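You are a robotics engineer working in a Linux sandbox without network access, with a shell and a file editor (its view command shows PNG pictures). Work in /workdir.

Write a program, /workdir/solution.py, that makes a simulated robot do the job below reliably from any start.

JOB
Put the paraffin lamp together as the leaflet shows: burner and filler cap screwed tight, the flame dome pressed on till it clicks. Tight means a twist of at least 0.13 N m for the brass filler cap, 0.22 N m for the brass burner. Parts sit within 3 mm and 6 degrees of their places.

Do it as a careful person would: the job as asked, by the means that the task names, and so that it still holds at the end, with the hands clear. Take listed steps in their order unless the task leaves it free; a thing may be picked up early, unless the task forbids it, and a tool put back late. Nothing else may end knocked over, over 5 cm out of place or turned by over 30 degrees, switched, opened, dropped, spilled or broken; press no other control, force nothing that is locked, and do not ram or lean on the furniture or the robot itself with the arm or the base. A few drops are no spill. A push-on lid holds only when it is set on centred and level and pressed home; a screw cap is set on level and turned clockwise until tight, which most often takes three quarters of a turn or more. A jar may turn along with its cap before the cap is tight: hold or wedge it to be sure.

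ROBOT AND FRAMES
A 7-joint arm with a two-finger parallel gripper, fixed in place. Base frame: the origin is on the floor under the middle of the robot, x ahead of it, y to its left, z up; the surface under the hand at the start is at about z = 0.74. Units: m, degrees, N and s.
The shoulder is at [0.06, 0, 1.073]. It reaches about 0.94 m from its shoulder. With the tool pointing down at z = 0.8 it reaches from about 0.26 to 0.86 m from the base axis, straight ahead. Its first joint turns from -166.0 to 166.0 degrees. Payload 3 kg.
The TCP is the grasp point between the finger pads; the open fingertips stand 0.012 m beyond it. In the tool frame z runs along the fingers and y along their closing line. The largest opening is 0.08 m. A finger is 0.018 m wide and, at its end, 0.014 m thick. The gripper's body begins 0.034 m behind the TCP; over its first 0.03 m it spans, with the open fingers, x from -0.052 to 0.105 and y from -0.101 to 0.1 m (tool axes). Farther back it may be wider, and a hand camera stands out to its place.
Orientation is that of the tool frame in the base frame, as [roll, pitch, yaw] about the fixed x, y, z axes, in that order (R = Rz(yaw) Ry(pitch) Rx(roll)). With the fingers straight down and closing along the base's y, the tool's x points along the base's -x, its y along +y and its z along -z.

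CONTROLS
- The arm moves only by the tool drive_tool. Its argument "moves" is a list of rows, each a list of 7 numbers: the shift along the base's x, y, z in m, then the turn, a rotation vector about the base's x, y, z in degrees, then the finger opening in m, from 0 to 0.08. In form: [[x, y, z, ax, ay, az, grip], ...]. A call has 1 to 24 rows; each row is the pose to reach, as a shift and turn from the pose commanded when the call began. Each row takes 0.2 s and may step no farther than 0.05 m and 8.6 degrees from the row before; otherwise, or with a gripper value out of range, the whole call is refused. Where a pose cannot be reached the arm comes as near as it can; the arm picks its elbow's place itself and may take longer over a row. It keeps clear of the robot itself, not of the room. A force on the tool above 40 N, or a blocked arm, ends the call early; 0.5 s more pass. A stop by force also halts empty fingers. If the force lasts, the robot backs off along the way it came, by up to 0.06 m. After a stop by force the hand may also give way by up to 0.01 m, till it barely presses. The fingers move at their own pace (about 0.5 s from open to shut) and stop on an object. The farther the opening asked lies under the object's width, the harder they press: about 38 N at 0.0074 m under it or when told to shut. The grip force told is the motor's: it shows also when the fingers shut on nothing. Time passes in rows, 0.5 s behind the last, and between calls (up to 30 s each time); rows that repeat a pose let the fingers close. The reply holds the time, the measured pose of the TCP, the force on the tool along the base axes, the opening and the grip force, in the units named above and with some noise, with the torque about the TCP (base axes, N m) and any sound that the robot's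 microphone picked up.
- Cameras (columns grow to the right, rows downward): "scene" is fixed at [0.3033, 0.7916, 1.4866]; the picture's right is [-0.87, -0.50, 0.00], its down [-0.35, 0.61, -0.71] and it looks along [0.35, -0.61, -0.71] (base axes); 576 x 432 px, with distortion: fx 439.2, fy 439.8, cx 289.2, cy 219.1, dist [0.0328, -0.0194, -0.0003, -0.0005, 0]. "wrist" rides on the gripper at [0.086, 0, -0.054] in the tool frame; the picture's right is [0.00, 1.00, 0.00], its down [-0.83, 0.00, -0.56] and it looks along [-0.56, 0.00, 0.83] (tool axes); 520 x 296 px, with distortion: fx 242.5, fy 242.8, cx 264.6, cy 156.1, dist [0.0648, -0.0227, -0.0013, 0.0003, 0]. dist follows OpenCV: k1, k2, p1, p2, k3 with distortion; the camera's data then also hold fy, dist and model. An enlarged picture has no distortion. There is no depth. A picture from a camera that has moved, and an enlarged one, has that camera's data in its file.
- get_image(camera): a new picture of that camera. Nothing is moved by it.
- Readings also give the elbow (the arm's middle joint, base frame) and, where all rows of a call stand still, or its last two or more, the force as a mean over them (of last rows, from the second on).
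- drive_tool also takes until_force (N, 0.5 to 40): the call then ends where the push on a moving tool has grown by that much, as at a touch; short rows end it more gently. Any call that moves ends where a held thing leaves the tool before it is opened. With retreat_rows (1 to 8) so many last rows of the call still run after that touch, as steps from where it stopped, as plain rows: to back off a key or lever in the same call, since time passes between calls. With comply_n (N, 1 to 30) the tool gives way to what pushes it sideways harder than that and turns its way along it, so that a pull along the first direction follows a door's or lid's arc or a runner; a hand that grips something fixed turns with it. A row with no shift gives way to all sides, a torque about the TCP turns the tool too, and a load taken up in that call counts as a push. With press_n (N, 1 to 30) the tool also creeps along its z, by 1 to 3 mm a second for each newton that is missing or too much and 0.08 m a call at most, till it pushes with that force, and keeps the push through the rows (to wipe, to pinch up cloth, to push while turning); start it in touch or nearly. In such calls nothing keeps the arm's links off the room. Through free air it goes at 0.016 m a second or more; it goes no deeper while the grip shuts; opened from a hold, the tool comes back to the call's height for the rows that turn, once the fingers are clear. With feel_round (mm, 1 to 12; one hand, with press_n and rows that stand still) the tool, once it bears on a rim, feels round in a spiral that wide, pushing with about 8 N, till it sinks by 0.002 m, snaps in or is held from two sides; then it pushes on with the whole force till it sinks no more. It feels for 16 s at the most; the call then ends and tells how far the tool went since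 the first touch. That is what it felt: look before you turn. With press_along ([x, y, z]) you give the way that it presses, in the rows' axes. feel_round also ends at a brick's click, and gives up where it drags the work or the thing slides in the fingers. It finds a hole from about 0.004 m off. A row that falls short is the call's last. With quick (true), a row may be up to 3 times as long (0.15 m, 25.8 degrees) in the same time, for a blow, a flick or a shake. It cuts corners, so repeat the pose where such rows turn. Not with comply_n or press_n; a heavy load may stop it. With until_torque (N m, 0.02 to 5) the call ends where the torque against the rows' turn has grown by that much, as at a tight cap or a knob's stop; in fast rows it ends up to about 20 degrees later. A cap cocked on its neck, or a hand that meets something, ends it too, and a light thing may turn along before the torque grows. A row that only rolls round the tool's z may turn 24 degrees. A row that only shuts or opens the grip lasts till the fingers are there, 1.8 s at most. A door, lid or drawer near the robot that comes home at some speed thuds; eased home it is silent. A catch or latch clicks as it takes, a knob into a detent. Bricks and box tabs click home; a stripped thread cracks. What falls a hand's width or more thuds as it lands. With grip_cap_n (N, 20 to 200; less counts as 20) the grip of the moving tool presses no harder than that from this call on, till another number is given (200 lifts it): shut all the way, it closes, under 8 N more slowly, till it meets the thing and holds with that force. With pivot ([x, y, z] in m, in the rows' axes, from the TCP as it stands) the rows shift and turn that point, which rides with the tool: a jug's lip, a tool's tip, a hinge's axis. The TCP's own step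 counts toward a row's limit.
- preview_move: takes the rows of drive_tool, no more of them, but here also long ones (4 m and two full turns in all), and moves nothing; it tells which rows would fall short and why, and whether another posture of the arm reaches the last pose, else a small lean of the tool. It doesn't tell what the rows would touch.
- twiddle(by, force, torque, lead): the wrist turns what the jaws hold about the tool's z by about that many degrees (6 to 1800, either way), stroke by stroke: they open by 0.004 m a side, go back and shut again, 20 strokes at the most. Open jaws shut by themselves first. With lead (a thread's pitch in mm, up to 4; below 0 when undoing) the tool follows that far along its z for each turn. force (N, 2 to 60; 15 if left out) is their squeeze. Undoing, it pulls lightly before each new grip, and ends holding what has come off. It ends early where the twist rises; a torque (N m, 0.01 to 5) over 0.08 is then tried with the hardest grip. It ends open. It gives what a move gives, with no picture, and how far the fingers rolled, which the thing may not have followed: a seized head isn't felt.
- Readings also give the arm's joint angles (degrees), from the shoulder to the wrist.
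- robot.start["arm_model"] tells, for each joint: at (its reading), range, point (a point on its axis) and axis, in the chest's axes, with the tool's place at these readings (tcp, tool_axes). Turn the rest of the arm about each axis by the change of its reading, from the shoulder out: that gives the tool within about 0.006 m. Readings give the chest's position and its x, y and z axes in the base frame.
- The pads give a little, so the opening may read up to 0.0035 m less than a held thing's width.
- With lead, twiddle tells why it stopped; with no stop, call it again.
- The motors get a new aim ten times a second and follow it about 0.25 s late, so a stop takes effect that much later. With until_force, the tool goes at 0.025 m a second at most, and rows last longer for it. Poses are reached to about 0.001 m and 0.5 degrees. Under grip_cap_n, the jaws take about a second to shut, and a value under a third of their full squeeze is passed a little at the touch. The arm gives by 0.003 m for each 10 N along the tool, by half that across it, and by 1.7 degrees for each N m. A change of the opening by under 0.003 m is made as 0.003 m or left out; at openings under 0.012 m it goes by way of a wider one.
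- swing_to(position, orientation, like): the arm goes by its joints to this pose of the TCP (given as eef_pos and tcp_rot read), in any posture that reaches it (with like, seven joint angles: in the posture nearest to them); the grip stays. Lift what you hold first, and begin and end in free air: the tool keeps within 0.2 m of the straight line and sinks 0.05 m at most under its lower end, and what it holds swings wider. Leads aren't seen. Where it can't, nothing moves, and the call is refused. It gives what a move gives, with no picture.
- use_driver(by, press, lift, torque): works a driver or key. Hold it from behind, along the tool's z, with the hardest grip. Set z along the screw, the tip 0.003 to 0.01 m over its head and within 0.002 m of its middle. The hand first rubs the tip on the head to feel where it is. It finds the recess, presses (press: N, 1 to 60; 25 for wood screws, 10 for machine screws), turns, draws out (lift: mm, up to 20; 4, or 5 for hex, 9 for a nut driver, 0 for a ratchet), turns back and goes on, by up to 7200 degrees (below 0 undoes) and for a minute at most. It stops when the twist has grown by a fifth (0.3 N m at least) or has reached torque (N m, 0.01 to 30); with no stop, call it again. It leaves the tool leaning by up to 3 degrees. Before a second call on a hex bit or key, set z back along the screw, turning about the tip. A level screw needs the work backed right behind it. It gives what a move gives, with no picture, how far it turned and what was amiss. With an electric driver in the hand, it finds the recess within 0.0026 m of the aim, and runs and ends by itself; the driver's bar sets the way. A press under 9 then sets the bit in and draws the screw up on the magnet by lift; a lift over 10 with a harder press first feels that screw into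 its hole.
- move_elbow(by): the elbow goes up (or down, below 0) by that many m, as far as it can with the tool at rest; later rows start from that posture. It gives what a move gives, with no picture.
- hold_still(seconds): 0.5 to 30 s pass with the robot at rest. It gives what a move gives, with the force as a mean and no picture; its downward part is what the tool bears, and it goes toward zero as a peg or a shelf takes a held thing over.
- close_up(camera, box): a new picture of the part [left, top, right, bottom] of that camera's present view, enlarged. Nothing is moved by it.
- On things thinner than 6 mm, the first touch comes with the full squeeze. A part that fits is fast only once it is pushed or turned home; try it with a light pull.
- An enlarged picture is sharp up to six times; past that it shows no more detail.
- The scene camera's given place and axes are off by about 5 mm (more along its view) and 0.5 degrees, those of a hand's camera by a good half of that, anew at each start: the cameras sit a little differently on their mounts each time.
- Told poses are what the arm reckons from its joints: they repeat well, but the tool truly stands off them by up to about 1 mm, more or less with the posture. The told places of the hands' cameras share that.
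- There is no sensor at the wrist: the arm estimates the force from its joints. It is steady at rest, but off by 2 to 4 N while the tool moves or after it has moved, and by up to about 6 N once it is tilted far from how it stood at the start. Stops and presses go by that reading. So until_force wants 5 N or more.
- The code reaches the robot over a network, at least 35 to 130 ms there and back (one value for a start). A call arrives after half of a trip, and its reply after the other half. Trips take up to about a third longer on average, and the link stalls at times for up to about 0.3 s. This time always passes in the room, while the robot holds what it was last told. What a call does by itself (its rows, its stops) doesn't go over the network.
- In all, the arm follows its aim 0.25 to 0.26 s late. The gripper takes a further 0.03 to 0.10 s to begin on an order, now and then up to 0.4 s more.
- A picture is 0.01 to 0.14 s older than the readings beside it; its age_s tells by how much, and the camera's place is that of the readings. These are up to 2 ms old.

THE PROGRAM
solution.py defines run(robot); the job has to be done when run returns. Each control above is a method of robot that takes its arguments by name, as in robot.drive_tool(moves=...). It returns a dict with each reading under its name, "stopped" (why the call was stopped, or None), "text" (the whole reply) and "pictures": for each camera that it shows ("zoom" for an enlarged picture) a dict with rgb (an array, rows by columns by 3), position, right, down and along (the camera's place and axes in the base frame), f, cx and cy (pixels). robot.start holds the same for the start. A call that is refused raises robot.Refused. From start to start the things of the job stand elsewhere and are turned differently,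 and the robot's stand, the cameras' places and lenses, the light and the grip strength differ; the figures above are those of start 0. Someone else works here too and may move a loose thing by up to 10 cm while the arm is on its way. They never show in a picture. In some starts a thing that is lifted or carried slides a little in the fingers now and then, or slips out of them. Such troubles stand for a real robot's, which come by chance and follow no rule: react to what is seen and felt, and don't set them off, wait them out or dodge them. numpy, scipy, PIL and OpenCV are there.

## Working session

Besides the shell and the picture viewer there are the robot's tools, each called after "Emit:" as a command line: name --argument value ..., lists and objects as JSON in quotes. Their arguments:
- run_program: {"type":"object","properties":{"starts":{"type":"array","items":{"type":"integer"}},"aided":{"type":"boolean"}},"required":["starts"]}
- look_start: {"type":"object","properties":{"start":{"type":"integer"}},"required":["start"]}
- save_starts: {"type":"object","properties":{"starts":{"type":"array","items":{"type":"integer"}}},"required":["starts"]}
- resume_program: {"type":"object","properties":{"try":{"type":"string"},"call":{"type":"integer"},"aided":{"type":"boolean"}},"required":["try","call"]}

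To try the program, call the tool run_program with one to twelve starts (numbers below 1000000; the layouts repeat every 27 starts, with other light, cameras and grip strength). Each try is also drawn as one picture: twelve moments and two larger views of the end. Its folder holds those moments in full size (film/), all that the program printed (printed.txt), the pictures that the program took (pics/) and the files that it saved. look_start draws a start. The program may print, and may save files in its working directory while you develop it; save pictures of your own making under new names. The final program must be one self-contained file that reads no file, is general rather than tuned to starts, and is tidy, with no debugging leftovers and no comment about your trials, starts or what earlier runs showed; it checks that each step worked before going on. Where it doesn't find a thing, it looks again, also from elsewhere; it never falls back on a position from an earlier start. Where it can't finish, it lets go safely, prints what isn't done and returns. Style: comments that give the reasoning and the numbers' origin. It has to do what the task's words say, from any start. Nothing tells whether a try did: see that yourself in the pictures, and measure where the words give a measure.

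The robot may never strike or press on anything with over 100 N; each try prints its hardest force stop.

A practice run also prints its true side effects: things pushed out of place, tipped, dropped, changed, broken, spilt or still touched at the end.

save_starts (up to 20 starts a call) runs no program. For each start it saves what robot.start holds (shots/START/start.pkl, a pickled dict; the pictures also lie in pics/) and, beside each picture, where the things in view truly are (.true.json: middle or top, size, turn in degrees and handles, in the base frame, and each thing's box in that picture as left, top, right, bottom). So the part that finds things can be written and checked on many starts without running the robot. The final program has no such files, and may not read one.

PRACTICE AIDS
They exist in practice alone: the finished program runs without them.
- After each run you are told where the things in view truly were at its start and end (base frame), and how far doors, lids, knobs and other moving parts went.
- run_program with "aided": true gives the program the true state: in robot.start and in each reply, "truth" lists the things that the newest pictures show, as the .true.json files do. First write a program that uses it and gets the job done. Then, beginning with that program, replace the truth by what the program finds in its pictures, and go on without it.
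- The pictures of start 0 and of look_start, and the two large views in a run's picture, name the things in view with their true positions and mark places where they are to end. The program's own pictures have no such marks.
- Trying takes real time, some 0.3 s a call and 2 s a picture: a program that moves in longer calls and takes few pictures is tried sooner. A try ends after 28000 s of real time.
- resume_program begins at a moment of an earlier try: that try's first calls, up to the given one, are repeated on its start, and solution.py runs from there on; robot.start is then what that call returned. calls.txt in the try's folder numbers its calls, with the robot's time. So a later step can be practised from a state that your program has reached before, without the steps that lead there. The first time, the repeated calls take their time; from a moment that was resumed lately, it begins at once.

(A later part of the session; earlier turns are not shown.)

Emit:
run_program --starts '[0]' --aided true

```text
start 0: the program crashed; ended at 135 s after 92 calls; force stops 0; side effects: pl washer is still touched; picture: runs/010_start0/film.png
truly, at the start (base frame, m): paraffin lamp tank middle [0.576, 0.15, 0.787], turned -31.0 degrees; small red washer middle [0.79, -0.194, 0.742], turned 175.0 degrees; wick tube middle [0.744, 0.155, 0.777], turned 153.0 degrees; cork washer middle [0.546, -0.006, 0.756], turned -119.0 degrees; shade ring middle [0.819, -0.036, 0.747], turned -170.0 degrees; chimney holder middle [0.506, 0.504, 0.748], turned 43.0 degrees; glass chimney middle [0.768, 0.318, 0.81], turned 162.0 degrees; lamp shade middle [0.572, -0.291, 0.789], turned -150.0 degrees; brass filler cap middle [0.666, -0.118, 0.748], turned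 -85.0 degrees; brass burner middle [0.676, 0.44, 0.757], turned -138.0 degrees; steel flame dome middle [0.8, 0.166, 0.751], turned 50.0 degrees; wick block middle [0.58, 0.3, 0.763], turned -90.0 degrees; washer board middle [0.533, -0.028, 0.747], turned -119.0 degrees
truly, at the end (base frame, m): paraffin lamp tank middle [0.576, 0.15, 0.787], turned -31.0 degrees; small red washer middle [0.6, 0.112, 0.822], turned 7.0 degrees; wick tube middle [0.576, 0.149, 0.831], turned 157.0 degrees; cork washer middle [0.546, -0.006, 0.796], turned -119.0 degrees; shade ring middle [0.819, -0.036, 0.747], turned -170.0 degrees; chimney holder middle [0.506, 0.504, 0.748], turned 43.0 degrees; glass chimney middle [0.768, 0.318, 0.81], turned 162.0 degrees; brass filler cap middle [0.604, 0.162, 0.828], turned -107.0 degrees; brass burner middle [0.676, 0.44, 0.757], turned -138.0 degrees; steel flame dome middle [0.8, 0.166, 0.751], turned 50.0 degrees; washer board middle [0.533, -0.028, 0.747], turned -119.0 degrees; wick block middle [0.58, 0.3, 0.763], turned -90.0 degrees

    [#58 ov41] down False [ 0.1  0.3 13.9 -0.1  0.2 -0.1] [0.2, 0.6, 2.1]
      #59 twiddle t=91.2 p=[0.6213, 0.121, 0.8593] F=[0.9, -0.5, -0.9] M=[0.09, 0.01, -0.22] o=0.0004 g=0.0 | fingers rolled: 190.0 / strokes: 2 / stopped: the grip shut on nothing
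    [#59 ov41] twiddled [ -0.5  -0.1  20.2 -10.2  -0.    0. ]
    [#63 ov42] measure filler cap [620.5 123.3 828.8] moved [-1.7  1.5  3.9] tilt 0.7 share 0.32
    [#63 ov42] grasp wick tube [744.  155.  798.   52.8   0.   -0. ]
    [#65 ov43] measure wick tube [745.1 154.5 739.7] moved [ 1.1 -0.5 -0.3] tilt 0.0 share 0.85
    [#66 ov44] measure wick tube [744.4 154.5 739.3] moved [-0.7 -0.  -0.3] tilt 0.0 share 0.85
    [#70 ov44] gripped 11.799999999999999 31.2 [ 0.  -0.4 -0.1]
    [#72 ov45] held wick tube [-2.8  0.1 57.3] moved [-2.5 -0.2 -0.5] lean [-0. -2.  0.] share 0.88 o 11.8 F [0.3, -0.2, -2.6]
    [#74 ov46] held wick tube [-3.5  0.2 58.4] moved [-0.7  0.1  1. ] lean [-0.1  0.6 -0. ] share 0.64 o 11.8 F [1.0, -0.7, -2.0]
    [#75 ov47] measure tank [577.1 149.8 740.2] moved [-0.1 -0.1  0.3] tilt 0.0 share 0.66
    [#76 ov47] over [ 0.1  0.  -0.2 -0.1  0.   0.1]
    [#78 ov47] down True [-0.   0.6 -0.5 -0.2 -0.1 -0.1] [2.8, 2.0, 0.3]
    [#82 ov48] measure wick tube [576.3 149.  794.7] moved [-0.7 -0.9  0.5] tilt 0.5 share 0.87
    [#82 ov48] grasp cork washer [546.   -6.  766.4  59.3   0.   -0. ]
    [#84 ov49] measure cork washer [546.3  -6.5 753.8] moved [ 0.3 -0.5 -0.2] tilt 0.0 share 0.91
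    [#85 ov50] measure cork washer [546.4  -6.5 753.7] moved [ 0.1  0.  -0.1] tilt 0.0 share 0.87
      #88 drive_tool t=130.9 p=[0.5467, -0.0068, 0.7665] F=[1.1, 0.5, 1.0] M=[0.13, 0.36, -0.27] o=0.0557 g=0.0 | stopped in row 9: the force on the tool changed by as much as was asked
    [#88 ov50] touch at [ 0.3 -0.3  0.4]
    [#90 ov50] gripped 40.9 17.8 [0.  0.  0.5]
    [#92 ov51] held cork washer [-0.6 -0.2 13. ] moved [-0.6 -0.1  0.1] lean [-0.1  0.1  0. ] share 0.78 o 40.9 F [1.8, 0.8, -2.6]
real 146 s, cpu 7 s
Traceback (most recent call last):
  File "solution.py", line 1027, in run
    _run(REC)
    ~~~~^^^^^
  File "solution.py", line 981, in run
    job.place(part)
    ~~~~~~~~~^^^^^^
  File "solution.py", line 927, in place
    raise Trouble("no place")
<run_path>.Trouble: no place
```

```bash
cd /workdir && ls && wc -l src/*.py dev/*.py && cat src/a_shapes.py
```

```text
dev
pics
runs
shots
solution.py
src
start0
  233 src/a_shapes.py
  189 src/b_arm.py
  253 src/c_vision.py
  104 src/e_plan.py
  204 src/f_job.py
   78 dev/ba.py
   17 dev/e1.py
   14 dev/e2.py
   15 dev/e3.py
   16 dev/e4.py
   74 dev/geo.py
   50 dev/hooks.py
   42 dev/lib0.py
   15 dev/mont.py
    5 dev/v1.py
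 1309 total
"""Puts the paraffin lamp together in the leaflet's order.

All parts are solids of revolution. They are found and measured by laying their outlines over the
edges in the pictures. Each one is measured on the table, again in the fingers and again on the
lamp, because the fits leave only about 0.7 mm of play and things may be moved or may slide.

Units are m, degrees and N, unless a number is marked as mm.
"""
import itertools

import cv2
import numpy as np
from scipy.spatial.transform import Rotation

MM = 0.001
TABLE = 0.74
UP = np.array([0.0, 0.0, 1.0])


class Trouble(Exception):
    """A step did not work; the text says what was seen or felt."""


def turn(vector):
    """The matrix (or matrices) of a rotation vector in degrees."""
    return Rotation.from_rotvec(np.array(vector, float), degrees=True).as_matrix()


def unit(v):
    return v / np.maximum(np.linalg.norm(v, axis=-1, keepdims=True), 1e-12)


def swing(a, b):
    """The shortest rotation vector, in degrees, that takes the unit vector a to b."""
    axis = np.cross(a, b)
    size = np.linalg.norm(axis)
    if size < 1e-9:
        axis = np.cross(a, np.eye(3)[np.argmin(np.abs(a))])
    return unit(axis) * np.degrees(np.arctan2(size, a @ b))


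def grid(*axes):
    """Every combination of the values given for each column."""
    return np.stack(np.meshgrid(*axes, indexing="ij"), -1).reshape(-1, len(axes)).astype(float)


def span(half, step):
    """Values from -half to half, with 0 among them."""
    count = int(round(half / step))
    return np.arange(-count, count + 1) * step


class Pose:
    """A frame. A part's frame has its origin in the middle of its foot and z up its axis."""

    def __init__(self, p, R=np.eye(3)):
        self.p, self.R = np.array(p, float), R

    def __mul__(self, other):
        return Pose(self.out(other.p), self.R @ other.R)

    def out(self, points):
        return points @ self.R.T + self.p

    def into(self, points):
        return (points - self.p) @ self.R

    def inverse(self):
        return Pose(-self.p @ self.R, self.R.T)

    def moved(self, change, about):
        """Shifted by change[:3] and turned by change[3:], in the axes of the frame `about`."""
        return about * Pose(change[:3], turn(change[3:])) * about.inverse() * self

    @property
    def axis(self):
        return self.R[:, 2]

    @property
    def tilt(self):
        return np.degrees(np.arccos(np.clip(self.R[2, 2], -1, 1)))


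# ---------------------------------------------------------------------------------------------
# The parts

SOFT = False  # marks a corner of a profile that shows no edge of its own


class Shape:
    """A solid of revolution, from the (radius, height) corners of its cross-section in mm."""

    def __init__(self, *loops, glass=False):
        self.glass = glass
        corners = [np.array([c[:2] for c in loop]) * MM for loop in loops]
        self.start = np.vstack(corners)
        self.end = np.vstack([np.roll(c, -1, 0) for c in corners])
        self.circles = [np.array(c) * MM for loop in loops for c in loop if len(c) == 2 and c[0]]
        self.radius, self.height = self.start.max(0)
        self.middle = UP * self.height / 2
        self.reach = np.hypot(self.radius, self.height / 2)
        self.skin = np.vstack([self.ring(r, z, 24)[0] for r, z in self.start])

    @staticmethod
    def ring(r, z, count):
        angle = np.arange(count) * 2 * np.pi / count
        c, s = np.cos(angle), np.sin(angle)
        return np.c_[r * c, r * s, np.full(count, z)], np.c_[-s, c, 0 * c]

    def outline(self, eye):
        """Points and tangents of the edges and side contours that show from eye (own frame)."""
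        pieces = [self.ring(r, z, int(32 + r / MM)) for r, z in self.circles]
        bearing, distance = np.arctan2(eye[1], eye[0]), np.hypot(eye[0], eye[1]) + 1e-9
        spacing = max(1.5 * MM, self.reach / 25)
        for (r0, z0), (r1, z1) in zip(self.start, self.end):
            if z1 <= z0:
                continue
            # A line of sight grazes a cone where it lies in the cone's tangent plane.
            graze = (r0 + (r1 - r0) / (z1 - z0) * (eye[2] - z0)) / distance
            count = int(np.hypot(r1 - r0, z1 - z0) / spacing)
            if abs(graze) > 0.95 or not count:
                continue
            for angle in bearing + np.array([-1, 1]) * np.arccos(graze):
                out = np.array([np.cos(angle), np.sin(angle), 0])
                a, b = out * r0 + UP * z0, out * r1 + UP * z1
                share = (np.arange(count)[:, None] + 0.5) / count
                pieces.append((a + share * (b - a), np.tile(unit(b - a), (count, 1))))
        points, tangents = (np.vstack(piece) for piece in zip(*pieces))
        shown = ~self.hides(points + np.c_[unit(points[:, :2]), 0 * points[:, 2]] * 2e-5, eye)
        return points[shown], tangents[shown]

    def hides(self, points, eye):
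        """Whether this solid lies between each point and the eye (own frame)."""
        if self.glass:
            return np.zeros(len(points), bool)
        way = unit(eye - points)
        (x, y, z), (dx, dy, dz) = (points + way * 0.3 * MM).T[..., None], way.T[..., None]
        (r0, z0), (r1, z1) = self.start.T, self.end.T
        flat = z0 == z1
        rise = np.where(flat, 1, z1 - z0)
        slope = (r1 - r0) / rise
        r = r0 + slope * (z - z0)
        a = dx * dx + dy * dy - (slope * dz) ** 2
        b = x * dx + y * dy - r * slope * dz
        c = x * x + y * y - r * r
        with np.errstate(all="ignore"):
            t = (z0 - z) / dz
            across = np.hypot(x + t * dx, y + t * dy)
            hit = flat & (t > 0) & ((across - r0) * (across - r1) <= 0)
            for sign in (-1, 1):
                t = (sign * np.sqrt(b * b - a * c) - b) / a
                share = (z + t * dz - z0) / rise
                hit |= ~flat & (t > 0) & (share >= 0) & (share <= 1)
        return hit.any(1)


def washer(inner, outer, height):
    return [(inner, 0), (outer, 0), (outer, height), (inner, height)]


class Part:
    """A thing on the table and what is known of its place.

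    seat: height of its foot over the tank's foot on the finished lamp.
    entry: height of its foot where it first meets what it is put over or into.
    width, low: what the fingers span, and how far over its foot their tips stay.
    side: how far from its axis it is gripped. rest: height of its foot over the table.
    These are given in mm; squeeze is in N.
    """

    def __init__(self, name, shape, seat=0, entry=0, width=0, low=0, side=0, rest=0, squeeze=30):
        self.name, self.shape, self.squeeze = name, shape, squeeze
        self.seat, self.entry, self.width, self.low, self.side, self.rest = (
            np.array([seat, entry, width, low, side, rest]) * MM)
        self.pose = None
        self.fitted = False

    @property
    def middle(self):
        return self.pose.out(self.shape.middle)


class Kit:
    """The lamp's parts. Their profiles were measured in enlarged pictures, to about 0.2 mm."""

    def __init__(self):
        self.tank = Part("tank", Shape([
            (0, 0), (65.5, 0), (65.5, 4, SOFT), (30, 25, SOFT), (68, 46, SOFT), (70.5, 60, SOFT),
            (70, 76, SOFT), (68.05, 80), (12.9, 80), (12.9, 92.5), (11.85, 94), (7.7, 94),
            (6.5, 92.7), (6.5, 50, SOFT), (0, 50)]))
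        self.filler = Part("filler neck", Shape([
            (0, 0), (7.8, 0), (7.8, 12.7), (6.6, 14, SOFT), (5.65, 14), (0, 14)]), seat=80)
        self.red = Part("red washer", Shape(washer(8.5, 13.5, 4)),
                        seat=80, entry=94, width=27, low=0.4, squeeze=20)
        self.cap = Part("filler cap", Shape([
            (0, 0), (12.5, 0), (12.5, 15.2, SOFT), (11.85, 16), (0, 16)]),
            seat=84, entry=94, width=25, low=1.8)
        self.wick = Part("wick tube", Shape([
            (0, 0), (5.7, 0), (5.7, 28.3), (5.85, 28.4, SOFT), (5.85, 40.1, SOFT), (10.85, 40.1),
            (10.85, 43.1), (5.85, 43.1), (5.85, 70.2), (4.4, 71, SOFT), (4.4, 75), (0, 75)]),
            seat=54, entry=94, width=11.7, low=46)
        self.cork = Part("cork washer", Shape(washer(13.6, 21, 4)),
                         seat=80, entry=129, width=42, low=0.4, rest=14, squeeze=20)
        self.burner = Part("burner", Shape([
            (13.5, 0, SOFT), (21, 0), (21, 20), (14, 20, SOFT), (14, 32.7), (12.8, 34), (6.7, 34),
            (6.7, 16, SOFT), (13.5, 16, SOFT)]), seat=84, entry=129, width=42, low=3)
        self.ring = Part("shade ring", Shape(
            [(58, 0), (68.9, 0), (68.9, 14), (65.6, 14), (65.6, 3.7, SOFT), (58, 3.7)],
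            washer(14.6, 27, 3.7)), seat=104, entry=129, width=3.3, low=4.7, side=67.25)
        self.holder = Part("chimney holder", Shape([
            (14.7, 0), (28, 0), (28, 16), (25.3, 16), (23.7, 14.4), (23.7, 4, SOFT), (14.7, 4)]),
            seat=108, entry=129, width=56, low=1.8)
        self.dome = Part("flame dome", Shape([
            (14, 0, SOFT), (16.05, 0), (16.05, 15.9), (11, 22), (6.7, 22), (6.7, 14, SOFT),
            (14, 14, SOFT)]), seat=112, entry=129, width=32, low=8.5)
        self.chimney = Part("glass chimney", Shape([
            (20, 0, SOFT), (22.8, 0), (22.2, 15, SOFT), (27.2, 38, SOFT), (25.2, 55, SOFT),
            (19.9, 80, SOFT), (18.95, 140), (16.5, 140)], glass=True),
            seat=112, entry=134, width=38.2, low=113, squeeze=20)
        self.shade = Part("shade", Shape([
            (62, 0, SOFT), (64.9, 0), (63.9, 20, SOFT), (58.5, 38, SOFT), (50.7, 58, SOFT),
            (34, 73, SOFT), (28.5, 77.6), (28.5, 98), (25.3, 98), (25.3, 78)]),
            seat=108, entry=252, width=57, low=79.5)
        self.block = Part("wick block", Shape([
            (6.5, 0, SOFT), (26, 0), (26, 46), (7.55, 46), (6.5, 45, SOFT)]))
        self.order = [self.red, self.cap, self.wick, self.cork, self.burner, self.ring,
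                      self.holder, self.dome, self.chimney, self.shade]
        self.all = [self.tank, self.filler, self.block] + self.order

    def placed(self, but=None):
        """The things whose place is known."""
        return [part for part in self.all if part.pose is not None and part is not but]
```

```bash
cd /workdir && cat src/b_arm.py src/c_vision.py
```

```text
# ---------------------------------------------------------------------------------------------
# The arm
#
# A stance is the tool's pose as [x, y, z, yaw, lean about x, lean about y]. The lean is taken in
# the yawed frame, so a held part stays upright while the yaw changes, and the yaw is not wrapped,
# so it tells how far the wrist is wound up.

DOWN = np.diag([-1.0, 1.0, -1.0])  # the tool's axes with the fingers down and no yaw
TIP = 0.012                        # the fingertips stand this far beyond the TCP
PAD = 0.009                        # half the side of the square pads
PAD_MIDDLE = np.array([0, 0, TIP - PAD])
OPEN = 0.08


def attitude(stance):
    stance = np.asarray(stance)
    lean = np.concatenate([stance[..., 4:6], 0 * stance[..., :1]], -1)
    return turn(stance[..., 3:4] * UP) @ turn(lean) @ DOWN


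def tool_pose(stance):
    return Pose(stance[:3], attitude(stance))


def raised(stance, by):
    return stance + np.array([0, 0, by, 0, 0, 0])


def hand_boxes(opening):
    """The hand as boxes (low corner, high corner) in the tool frame; the first four are fingers.

    The sizes are from the robot's data and from side pictures of the hand.
    """
    y = opening / 2 / MM
    fingers = [[(-9, y, -6), (9, y + 14, 12)], [(-10.5, y + 8, -34), (10.5, y + 26, -6)]]
    fingers += [[(a[0], -b[1], a[2]), (b[0], -a[1], b[2])] for a, b in fingers]
    rest = [[(-19, -102, -60), (19, 102, -34)], [(-30, -104, -125), (30, 104, -60)],  # body
            [(-53, -14, -80), (-26, 14, -38)],                                       # side box
            [(20, -10, -92), (75, 10, -64)], [(72, -22, -80), (108, 22, -42)]]       # camera
    return np.array(fingers + rest) * MM


def box_skin(boxes, spacing=9 * MM):
    """Points on the faces of the boxes."""
    points = []
    for low, high in boxes:
        inside = grid(*[np.linspace(a, b, int((b - a) / spacing) + 2) for a, b in zip(low, high)])
        points.append(inside[(np.isclose(inside, low) | np.isclose(inside, high)).any(1)])
    return np.vstack(points)


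class Linkage:
    """The arm's joints, to tell beforehand what it reaches and where its links will be."""

    def __init__(self, start):
        model, chest = start["arm_model"], np.array(start["chest position"])
        self.at = np.array(model["at"])
        self.range = np.array(model["range"])
        self.points = np.array(model["point"]) + chest
        self.axes = unit(np.array(model["axis"]))
        self.tool = Pose(np.array(model["tcp"]) + chest,
                         Rotation.from_matrix(np.array(model["tool_axes"]).T).as_matrix())
        self.shoulder = self.points[0]

    def polar(self, p):
        """Bearing and level distance of points from the shoulder."""
        x, y = p[..., 0] - self.shoulder[0], p[..., 1] - self.shoulder[1]
        return np.degrees(np.arctan2(y, x)), np.hypot(x, y)

    def forward(self, angles):
        R, shift = np.tile(np.eye(3), (len(angles), 1, 1)), np.zeros((len(angles), 3))
        points, axes = [], []
        for point, axis, change in zip(self.points, self.axes, (angles - self.at).T):
            points.append(R @ point + shift)
            axes.append(R @ axis)
            R = R @ turn(change[:, None] * axis)
            shift = points[-1] - R @ point
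        return np.stack(points, 1), np.stack(axes, 1), R @ self.tool.p + shift, R @ self.tool.R

    def solve(self, stances):
        """Joint angles with the elbow up, the joints' places, and whether each stance is met."""
        goal = attitude(stances)
        bearing = self.polar(stances)[0]
        angles = np.tile([0.0, 25, 0, 105, 0, 50, 0], (len(stances), 1))
        angles[:, 0], angles[:, 6] = bearing, bearing - stances[:, 3]
        ease = np.array([1, 1, 0.2, 1, 1, 1, 1])  # the third joint swings the elbow aside
        for _ in range(30):
            points, axes, p, R = self.forward(angles)
            # A turn is weighed as the shift that it makes at 0.3 m.
            twist = Rotation.from_matrix(goal @ R.transpose(0, 2, 1)).as_rotvec()
            miss = np.c_[stances[:, :3] - p, 0.3 * twist]
            J = np.concatenate([np.cross(axes, p[:, None] - points), 0.3 * axes], 2) * ease[:, None]
            step = J @ np.linalg.solve(J.transpose(0, 2, 1) @ J + 1e-4 * np.eye(6), miss[..., None])
            step = np.degrees(step[..., 0]) * ease
            angles += step / np.maximum(1, np.abs(step).max(1, keepdims=True) / 20)
            angles[:, 3] = np.maximum(angles[:, 3], 33)  # the arm is straight at 27 degrees
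        spare = np.minimum(angles - self.range[:, 0], self.range[:, 1] - angles).min(1)
        return angles, points, (np.linalg.norm(miss, axis=1) < 0.5 * MM) & (spare > 8)


class Arm:
    """Moves the tool and keeps the newest readings.

    Rows count from the commanded pose, `aim`. The measured pose only hunts around it by about
    0.4 mm, so the aim is kept by adding up the moves and is merely trimmed by the readings.
    """

    def __init__(self, robot):
        self.robot = robot
        self.linkage = Linkage(robot.start)
        self.grip = OPEN
        self.held = None     # the part in the fingers
        self.in_hand = None  # its pose in the tool frame
        self.take_over(robot.start)

    def note(self, reply):
        self.reply = reply
        self.opening, self.joints = reply["opening"], np.array(reply["joint angles"])
        R = Rotation.from_euler("xyz", reply["tcp_rot"], degrees=True).as_matrix()
        self.tool = Pose(reply["eef_pos"], R)
        lean = swing((R @ DOWN)[2], UP)
        level = R @ DOWN @ turn(-lean)
        yaw = np.degrees(np.arctan2(level[1, 0], level[0, 0]))
        wound = self.linkage.polar(self.tool.p)[0] - self.joints[6]
        yaw += 360 * round((wound - yaw) / 360)
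        self.stance = np.r_[self.tool.p, yaw, lean[:2]]
        if self.held:
            self.held.pose = self.tool * self.in_hand
        return reply

    def take_over(self, reply):
        """Starts the aim anew after a move that the robot steered by itself."""
        self.note(reply)
        self.aim, self.trims = self.stance, 1
        return reply

    def trim(self):
        """Averages the readings into the aim. Only in free air: a touch bends the arm."""
        miss = self.stance - self.aim
        miss[3] = (miss[3] + 180) % 360 - 180
        far = np.linalg.norm(miss[:3]) > 2 * MM or np.abs(miss[3:]).max() > 1.5
        self.trims = 1 if far else min(self.trims + 1, 10)
        self.aim = self.stance - miss * (1 - 1 / self.trims)

    def send(self, stances, **options):
        """One call of drive_tool through the given stances."""
        stances, start = np.array(stances), self.aim
        turns = Rotation.from_matrix(attitude(stances) @ attitude(start).T).as_rotvec(degrees=True)
        rows = np.c_[stances[:, :3] - start[:3], turns, np.full(len(stances), self.grip)]
        reply = self.robot.drive_tool(moves=rows.tolist(), **options)
        if reply["stopped"] or "press_n" in options:
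            return self.take_over(reply)
        self.aim = stances[-1]
        return self.note(reply)

    def follow(self, path, pace=0.04, **options):
        """Goes along the path, easing in and out; pace is the longest row. Tells if it got there."""
        path = np.vstack([self.aim, path])
        steps = np.diff(path, axis=0)
        rows = np.maximum(np.linalg.norm(steps[:, :3], axis=1) / pace,
                          (abs(steps[:, 3]) + np.linalg.norm(steps[:, 4:], axis=1)) / 7.5)
        marks = np.r_[0, np.cumsum(rows + 1e-9)]
        count = int(marks[-1]) + 3
        speed = np.minimum(np.minimum(np.arange(count), np.arange(count)[::-1]) + 1, 3)
        reached = np.cumsum(speed) / speed.sum() * marks[-1]
        stances = np.stack([np.interp(reached, marks, column) for column in path.T], 1)
        for piece in np.array_split(stances, -(-count // 21)):  # under half a turn to a call
            if self.send(piece, **options)["stopped"]:
                return False
        return True

    def go(self, stance, pace=0.04, **options):
        return self.follow([stance], pace, **options)

    def feel(self, stance, pace=1.2 * MM, force=6):
        """Goes on slowly and stops at a touch; under 5 N the force estimate itself would stop it."""
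        return self.go(stance, pace, until_force=force)

    def fingers(self, opening, squeeze=200):
        self.grip = float(np.clip(opening, 0, OPEN))
        self.send([self.aim] * 2, grip_cap_n=squeeze)

    def lift_elbow(self):
        """The elbow wanders aside as the tool turns; the plans count on it being up."""
        planned = self.linkage.solve(self.stance[None])[1][0, 3]
        if np.linalg.norm(planned - self.reply["elbow"]) > 0.08:
            self.take_over(self.robot.move_elbow(by=0.3))


# ---------------------------------------------------------------------------------------------
# Seeing

class View:
    """An undistorted picture with its camera; tool is the tool's pose if it is the wrist's."""

    def __init__(self, picture, camera, tool=None, opening=OPEN):
        self.rgb = picture["rgb"]
        self.f, self.centre = picture["f"], np.array([picture["cx"], picture["cy"]])
        self.camera, self.tool, self.opening = camera, tool, opening
        self.size = np.array(self.rgb.shape[1::-1])
        # The root makes edges in shadow count about as much as those in the light.
        self.tone = np.sqrt(self.rgb.astype(np.float32))
        self.smooth = cv2.GaussianBlur(self.tone, (0, 0), 0.8)
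        self.fields = {}

    def project(self, points):
        v = self.camera.into(points)
        return self.centre + self.f * v[..., :2] / np.maximum(v[..., 2:], 1e-3)

    def ray(self, pixels):
        pixels = (np.asarray(pixels, float) - self.centre) / self.f
        return np.concatenate([pixels, np.ones_like(pixels[..., :1])], -1) @ self.camera.R.T

    def at_height(self, pixels, z):
        """The points at height z that these pixels show."""
        ray = self.ray(pixels)
        return self.camera.p + ray * (z - self.camera.p[2]) / np.minimum(ray[..., 2:], -1e-3)

    def inside(self, pixels, border=2):
        return ((pixels >= border) & (pixels <= self.size - 1 - border)).all(-1)

    def scale(self, point):
        """Pixels per metre at a point."""
        return self.f / max(self.camera.into(point)[2], 0.02)

    def normals(self, points, tangents):
        along = unit(self.project(points + tangents * 1e-4) - self.project(points))
        return np.stack([-along[..., 1], along[..., 0]], -1)

    def behind_fingers(self, points):
        hidden = np.zeros(len(points), bool)
        if self.tool is not None:
            eye = self.tool.into(self.camera.p)
            way = self.tool.into(points) - eye + 1e-12
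            for box in hand_boxes(self.opening)[:4]:
                ends = (box + np.array([[-0.4], [0.4]]) * MM - eye)[:, None] / way
                enter, leave = ends.min(0).max(1), ends.max(0).min(1)
                hidden |= (enter < leave) & (enter < 1)
        return hidden

    def outline(self, shape, pose, others=()):
        """The points and tangents of the shape's outline that this picture can show."""
        points, tangents = shape.outline(pose.into(self.camera.p))
        points, tangents = pose.out(points), tangents @ pose.R.T
        shown = self.inside(self.project(points)) & ~self.behind_fingers(points)
        middle = pose.out(shape.middle)
        sight = unit(middle - self.camera.p)
        for other in others:
            aside = np.linalg.norm(np.cross(other.middle - middle, sight))
            if aside < other.shape.reach + shape.reach:
                shown &= ~other.shape.hides(other.pose.into(points), other.pose.into(self.camera.p))
        return points[shown], tangents[shown]

    def field(self, slack):
        """Each pixel's edge direction as (cos, sin) of twice its angle, spread over slack pixels.

        Its length levels off at 1 for clear edges, so faint ones count nearly as much as strong
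        ones, and grain and crossing edges cancel out.
        """
        level = max(0, int(round(2 * np.log2(max(slack, 1e-3)))))
        if level not in self.fields:
            slack = 2 ** (level / 2)
            tone = cv2.GaussianBlur(self.tone, (0, 0), 0.7 + 0.15 * slack)
            gx, gy = cv2.Sobel(tone, -1, 1, 0), cv2.Sobel(tone, -1, 0, 1)
            xx, yy, xy = (gx * gx).sum(2), (gy * gy).sum(2), (gx * gy).sum(2)
            grain = np.percentile((xx + yy)[::3, ::3], 40)
            field = np.dstack([xx - yy, 2 * xy]) / (xx + yy + 10 * grain + 0.05)[..., None]
            self.fields[level] = cv2.GaussianBlur(field.astype(np.float32), (0, 0), 0.6 * slack)
        return self.fields[level]

    def agreement(self, pixels, normals, slack):
        """How well edges run through the pixels with these normals: the mean, from -1 to 1."""
        u, v = np.moveaxis(np.clip(np.rint(pixels), 0, self.size - 1).astype(int), -1, 0)
        field, (nx, ny) = self.field(slack)[v, u], np.moveaxis(normals, -1, 0)
        score = field[..., 0] * (nx * nx - ny * ny) + field[..., 1] * 2 * nx * ny
        return (score * self.inside(pixels)).mean(-1)

    def edges(self, points, tangents, reach):
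        """Seeks the edge within reach pixels across the outline at each point.

        Gives its offset, its weight from 0 to 1, and how the offset changes as the point shifts.
        """
        pixels, normals = self.project(points), self.normals(points, tangents)
        steps = span(reach + 1, 0.5)
        across = pixels[:, None] + steps[:, None] * normals[:, None]
        strip = 0
        for aside in (-2, 0, 2):
            at = (across + aside * normals[:, None, ::-1] * [-1, 1]).astype(np.float32)
            strip = strip + cv2.remap(self.smooth, at, None, cv2.INTER_LINEAR,
                                      borderMode=cv2.BORDER_REPLICATE) / 3
        slope, steps = np.linalg.norm(strip[:, 2:] - strip[:, :-2], axis=2), steps[2:-2]
        before, here, after = slope[:, :-2], slope[:, 1:-1], slope[:, 2:]
        peaks = here * ((here >= before) & (here > after))
        best = np.argmax(np.sqrt(peaks) * np.exp(-1.4 * (steps / reach) ** 2), 1)
        best = np.arange(len(points)), best
        bend = np.minimum(before - 2 * here + after, -1e-6)[best]
        offset = steps[best[1]] + 0.25 * np.clip((before - after)[best] / bend, -2, 2)
        v = self.camera.into(points)
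        pull = np.c_[normals, -(normals * v[:, :2]).sum(1) / v[:, 2]] * self.f / v[:, 2:]
        return offset, np.clip(peaks[best] / 0.2 - 0.25, 0, 1), pull @ self.camera.R.T


def leverage(pull, points, about):
    """Pixels of offset per metre of shift and per degree of turn in the frame `about`."""
    return np.c_[pull @ about.R, np.cross(points - about.p, pull) @ about.R * np.pi / 180]


def adjust(J, offset, weight, sigma, so_far):
    """A robust least-squares step, held back by the spread sigma expected of each unknown."""
    step = np.zeros(J.shape[1])
    for _ in range(8):
        # Neighbouring points share their errors, so each counts for a quarter.
        w = 0.25 * weight / (1 + ((offset - J @ step) / 0.8) ** 2)
        step = np.linalg.solve((J.T * w) @ J + np.diag(1 / sigma ** 2),
                               (J.T * w) @ offset - so_far / sigma ** 2)
    return step


def scan(shape, pose, about, view, changes, slack, others=()):
    """Scores the outline for each of the changes of pose; slack is their spacing in metres."""
    points, tangents = view.outline(shape, pose, others)
    if len(points) < 12:
        return np.zeros(len(changes))
    keep = np.linspace(0, len(points) - 1, min(len(points), 160)).astype(int)
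    points, tangents = points[keep], tangents[keep]
    normals = view.normals(points, tangents)
    if changes[:, 3:].any():
        points = about.out(about.into(points) @ turn(changes[:, 3:]).transpose(0, 2, 1))
    pixels = view.project(points + (changes[:, :3] @ about.R.T)[:, None])
    return view.agreement(pixels, normals, 0.6 * slack * view.scale(pose.p))


def fit(shape, pose, about, views, sigma, search=(0,) * 6, others=()):
    """Lays the shape over the pictures. Gives its pose and the share of its outline on edges.

    sigma and search hold, for the shifts and turns in the frame `about`, the expected error and
    the range that is combed first on ever finer grids.
    """
    sigma, search = np.maximum(sigma, 1e-7), np.array(search, float)
    metres = np.r_[1, 1, 1, [np.radians(shape.reach)] * 3]  # what a unit of each moves the outline
    pixel = 1 / max(view.scale(pose.p) for view in views)
    while (search * metres).max() > 1.5 * pixel:
        slack = max(pixel, 0.1 * MM)
        while np.prod(2 * np.round(search * metres / slack) + 1) > 5000:
            slack *= 1.2
        changes = grid(*[span(half, step) for half, step in zip(search, slack / metres)])
        score = sum(scan(shape, pose, about, view, changes, slack, others) for view in views)
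        pose = pose.moved(changes[score.argmax()], about)
        if slack <= max(1.5 * pixel, 0.1 * MM):
            break
        search = np.minimum(search / 2, 1.5 * slack / metres)
    start, change, share = pose, np.zeros(6), 0.0
    for reach in (4, 3, 2, 2):
        rows = []
        for view in views:
            points, tangents = view.outline(shape, pose, others)
            if len(points):
                offset, weight, pull = view.edges(points, tangents, reach)
                rows.append(np.c_[leverage(pull, points, about), offset, weight])
        if sum(map(len, rows)) < 25:
            return pose, 0.0
        rows = np.vstack(rows)
        share = np.mean((np.abs(rows[:, 6]) < 1) * np.minimum(2 * rows[:, 7], 1))
        change = change + adjust(rows[:, :6], rows[:, 6], rows[:, 7], sigma, change)
        pose = start.moved(change, about)
    return pose, share


class Eyes:
    """Takes the pictures and knows where the wrist camera truly sits."""

    def __init__(self, robot, arm):
        self.robot, self.arm = robot, arm
        self.lenses = robot.start["pictures"]
        self.told_mount = arm.tool.inverse() * self.told(self.lenses["wrist"])
        self.mount = self.told_mount

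    @staticmethod
    def told(picture):
        axes = np.array([picture["right"], picture["down"], picture["along"]]).T
        return Pose(picture["position"], Rotation.from_matrix(axes).as_matrix())

    def take(self, camera, box=None):
        """A view of the box in that camera's picture; enlargements come free of distortion."""
        height, width = self.lenses[camera]["rgb"].shape[:2]
        box = [0, 0, width, height] if box is None else [int(round(edge)) for edge in box]
        picture = self.robot.close_up(camera=camera, box=box)["pictures"]["zoom"]
        if camera == "scene":
            return View(picture, self.told(picture))
        tool = self.told(picture) * self.told_mount.inverse()
        return View(picture, tool * self.mount, tool, self.arm.opening)

    def zoom(self, points, margin, camera="wrist"):
        """A view that holds the points with a margin in metres, enlarged up to six times."""
        lens = self.lenses[camera]
        size = np.array(lens["rgb"].shape[1::-1])
        v = (self.arm.tool * self.mount if camera == "wrist" else self.told(lens)).into(points)
        depth = np.maximum(v[:, 2:], 0.02)
        flat = np.clip(v[:, :2] / depth, -1.2, 1.2)
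        r2 = (flat ** 2).sum(1, keepdims=True)
        flat = flat * (1 + lens["dist"][0] * r2 + lens["dist"][1] * r2 ** 2)
        pixels, border = lens["f"] * flat + [lens["cx"], lens["cy"]], lens["f"] * margin / depth
        low = np.clip((pixels - border).min(0), 0, size)
        high = np.clip((pixels + border).max(0), 0, size)
        half = size / 2 * np.clip(((high - low) / size).max(), 1 / 6, 1)
        middle = np.clip((low + high) / 2, half, size - half)
        return self.take(camera, np.r_[middle - half, middle + half])

    def calibrate(self, parts, views):
        """Solves for the camera's mount and the parts' places from views on all sides of them."""
        about, start, places = self.mount, self.mount, [part.pose for part in parts]
        # The mount is off by about 3 mm and 0.3 degrees.
        sigma = np.r_[[4 * MM] * 3, [0.5] * 3, [10 * MM] * 3 * len(parts)]
        change = np.zeros(len(sigma))
        for first in (True, False, False, False, False):
            rows = []
            for view, (k, part) in itertools.product(views, enumerate(parts)):
                pose = part.pose
                if first:  # until the mount is known, each picture has to be matched by itself
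                    pose, share = fit(part.shape, pose, Pose(part.middle), [view],
                                      [5 * MM] * 3 + [0] * 3, [7 * MM] * 2 + [3 * MM, 0, 0, 0])
                    if share < 0.4:
                        continue
                points, tangents = view.outline(part.shape, pose)
                if len(points):
                    offset, weight, pull = view.edges(points, tangents, 3)
                    J = np.zeros((len(points), len(sigma)))
                    J[:, :6] = -leverage(pull, points, view.tool * about)
                    J[:, 6 + 3 * k:9 + 3 * k] = pull
                    rows.append(np.c_[J, offset + pull @ (pose.p - part.pose.p), weight])
            if not rows:
                return 0.0
            rows = np.vstack(rows)
            change += adjust(rows[:, :-2], rows[:, -2], rows[:, -1], sigma, change)
            self.mount = start.moved(change[:6], about)
            for view in views:
                view.camera = view.tool * self.mount
            for part, place, shift in zip(parts, places, change[6:].reshape(-1, 3)):
                part.pose = Pose(place.p + shift)
        return np.mean((np.abs(rows[:, -2]) < 1.5) * np.minimum(2 * rows[:, -1], 1))
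```

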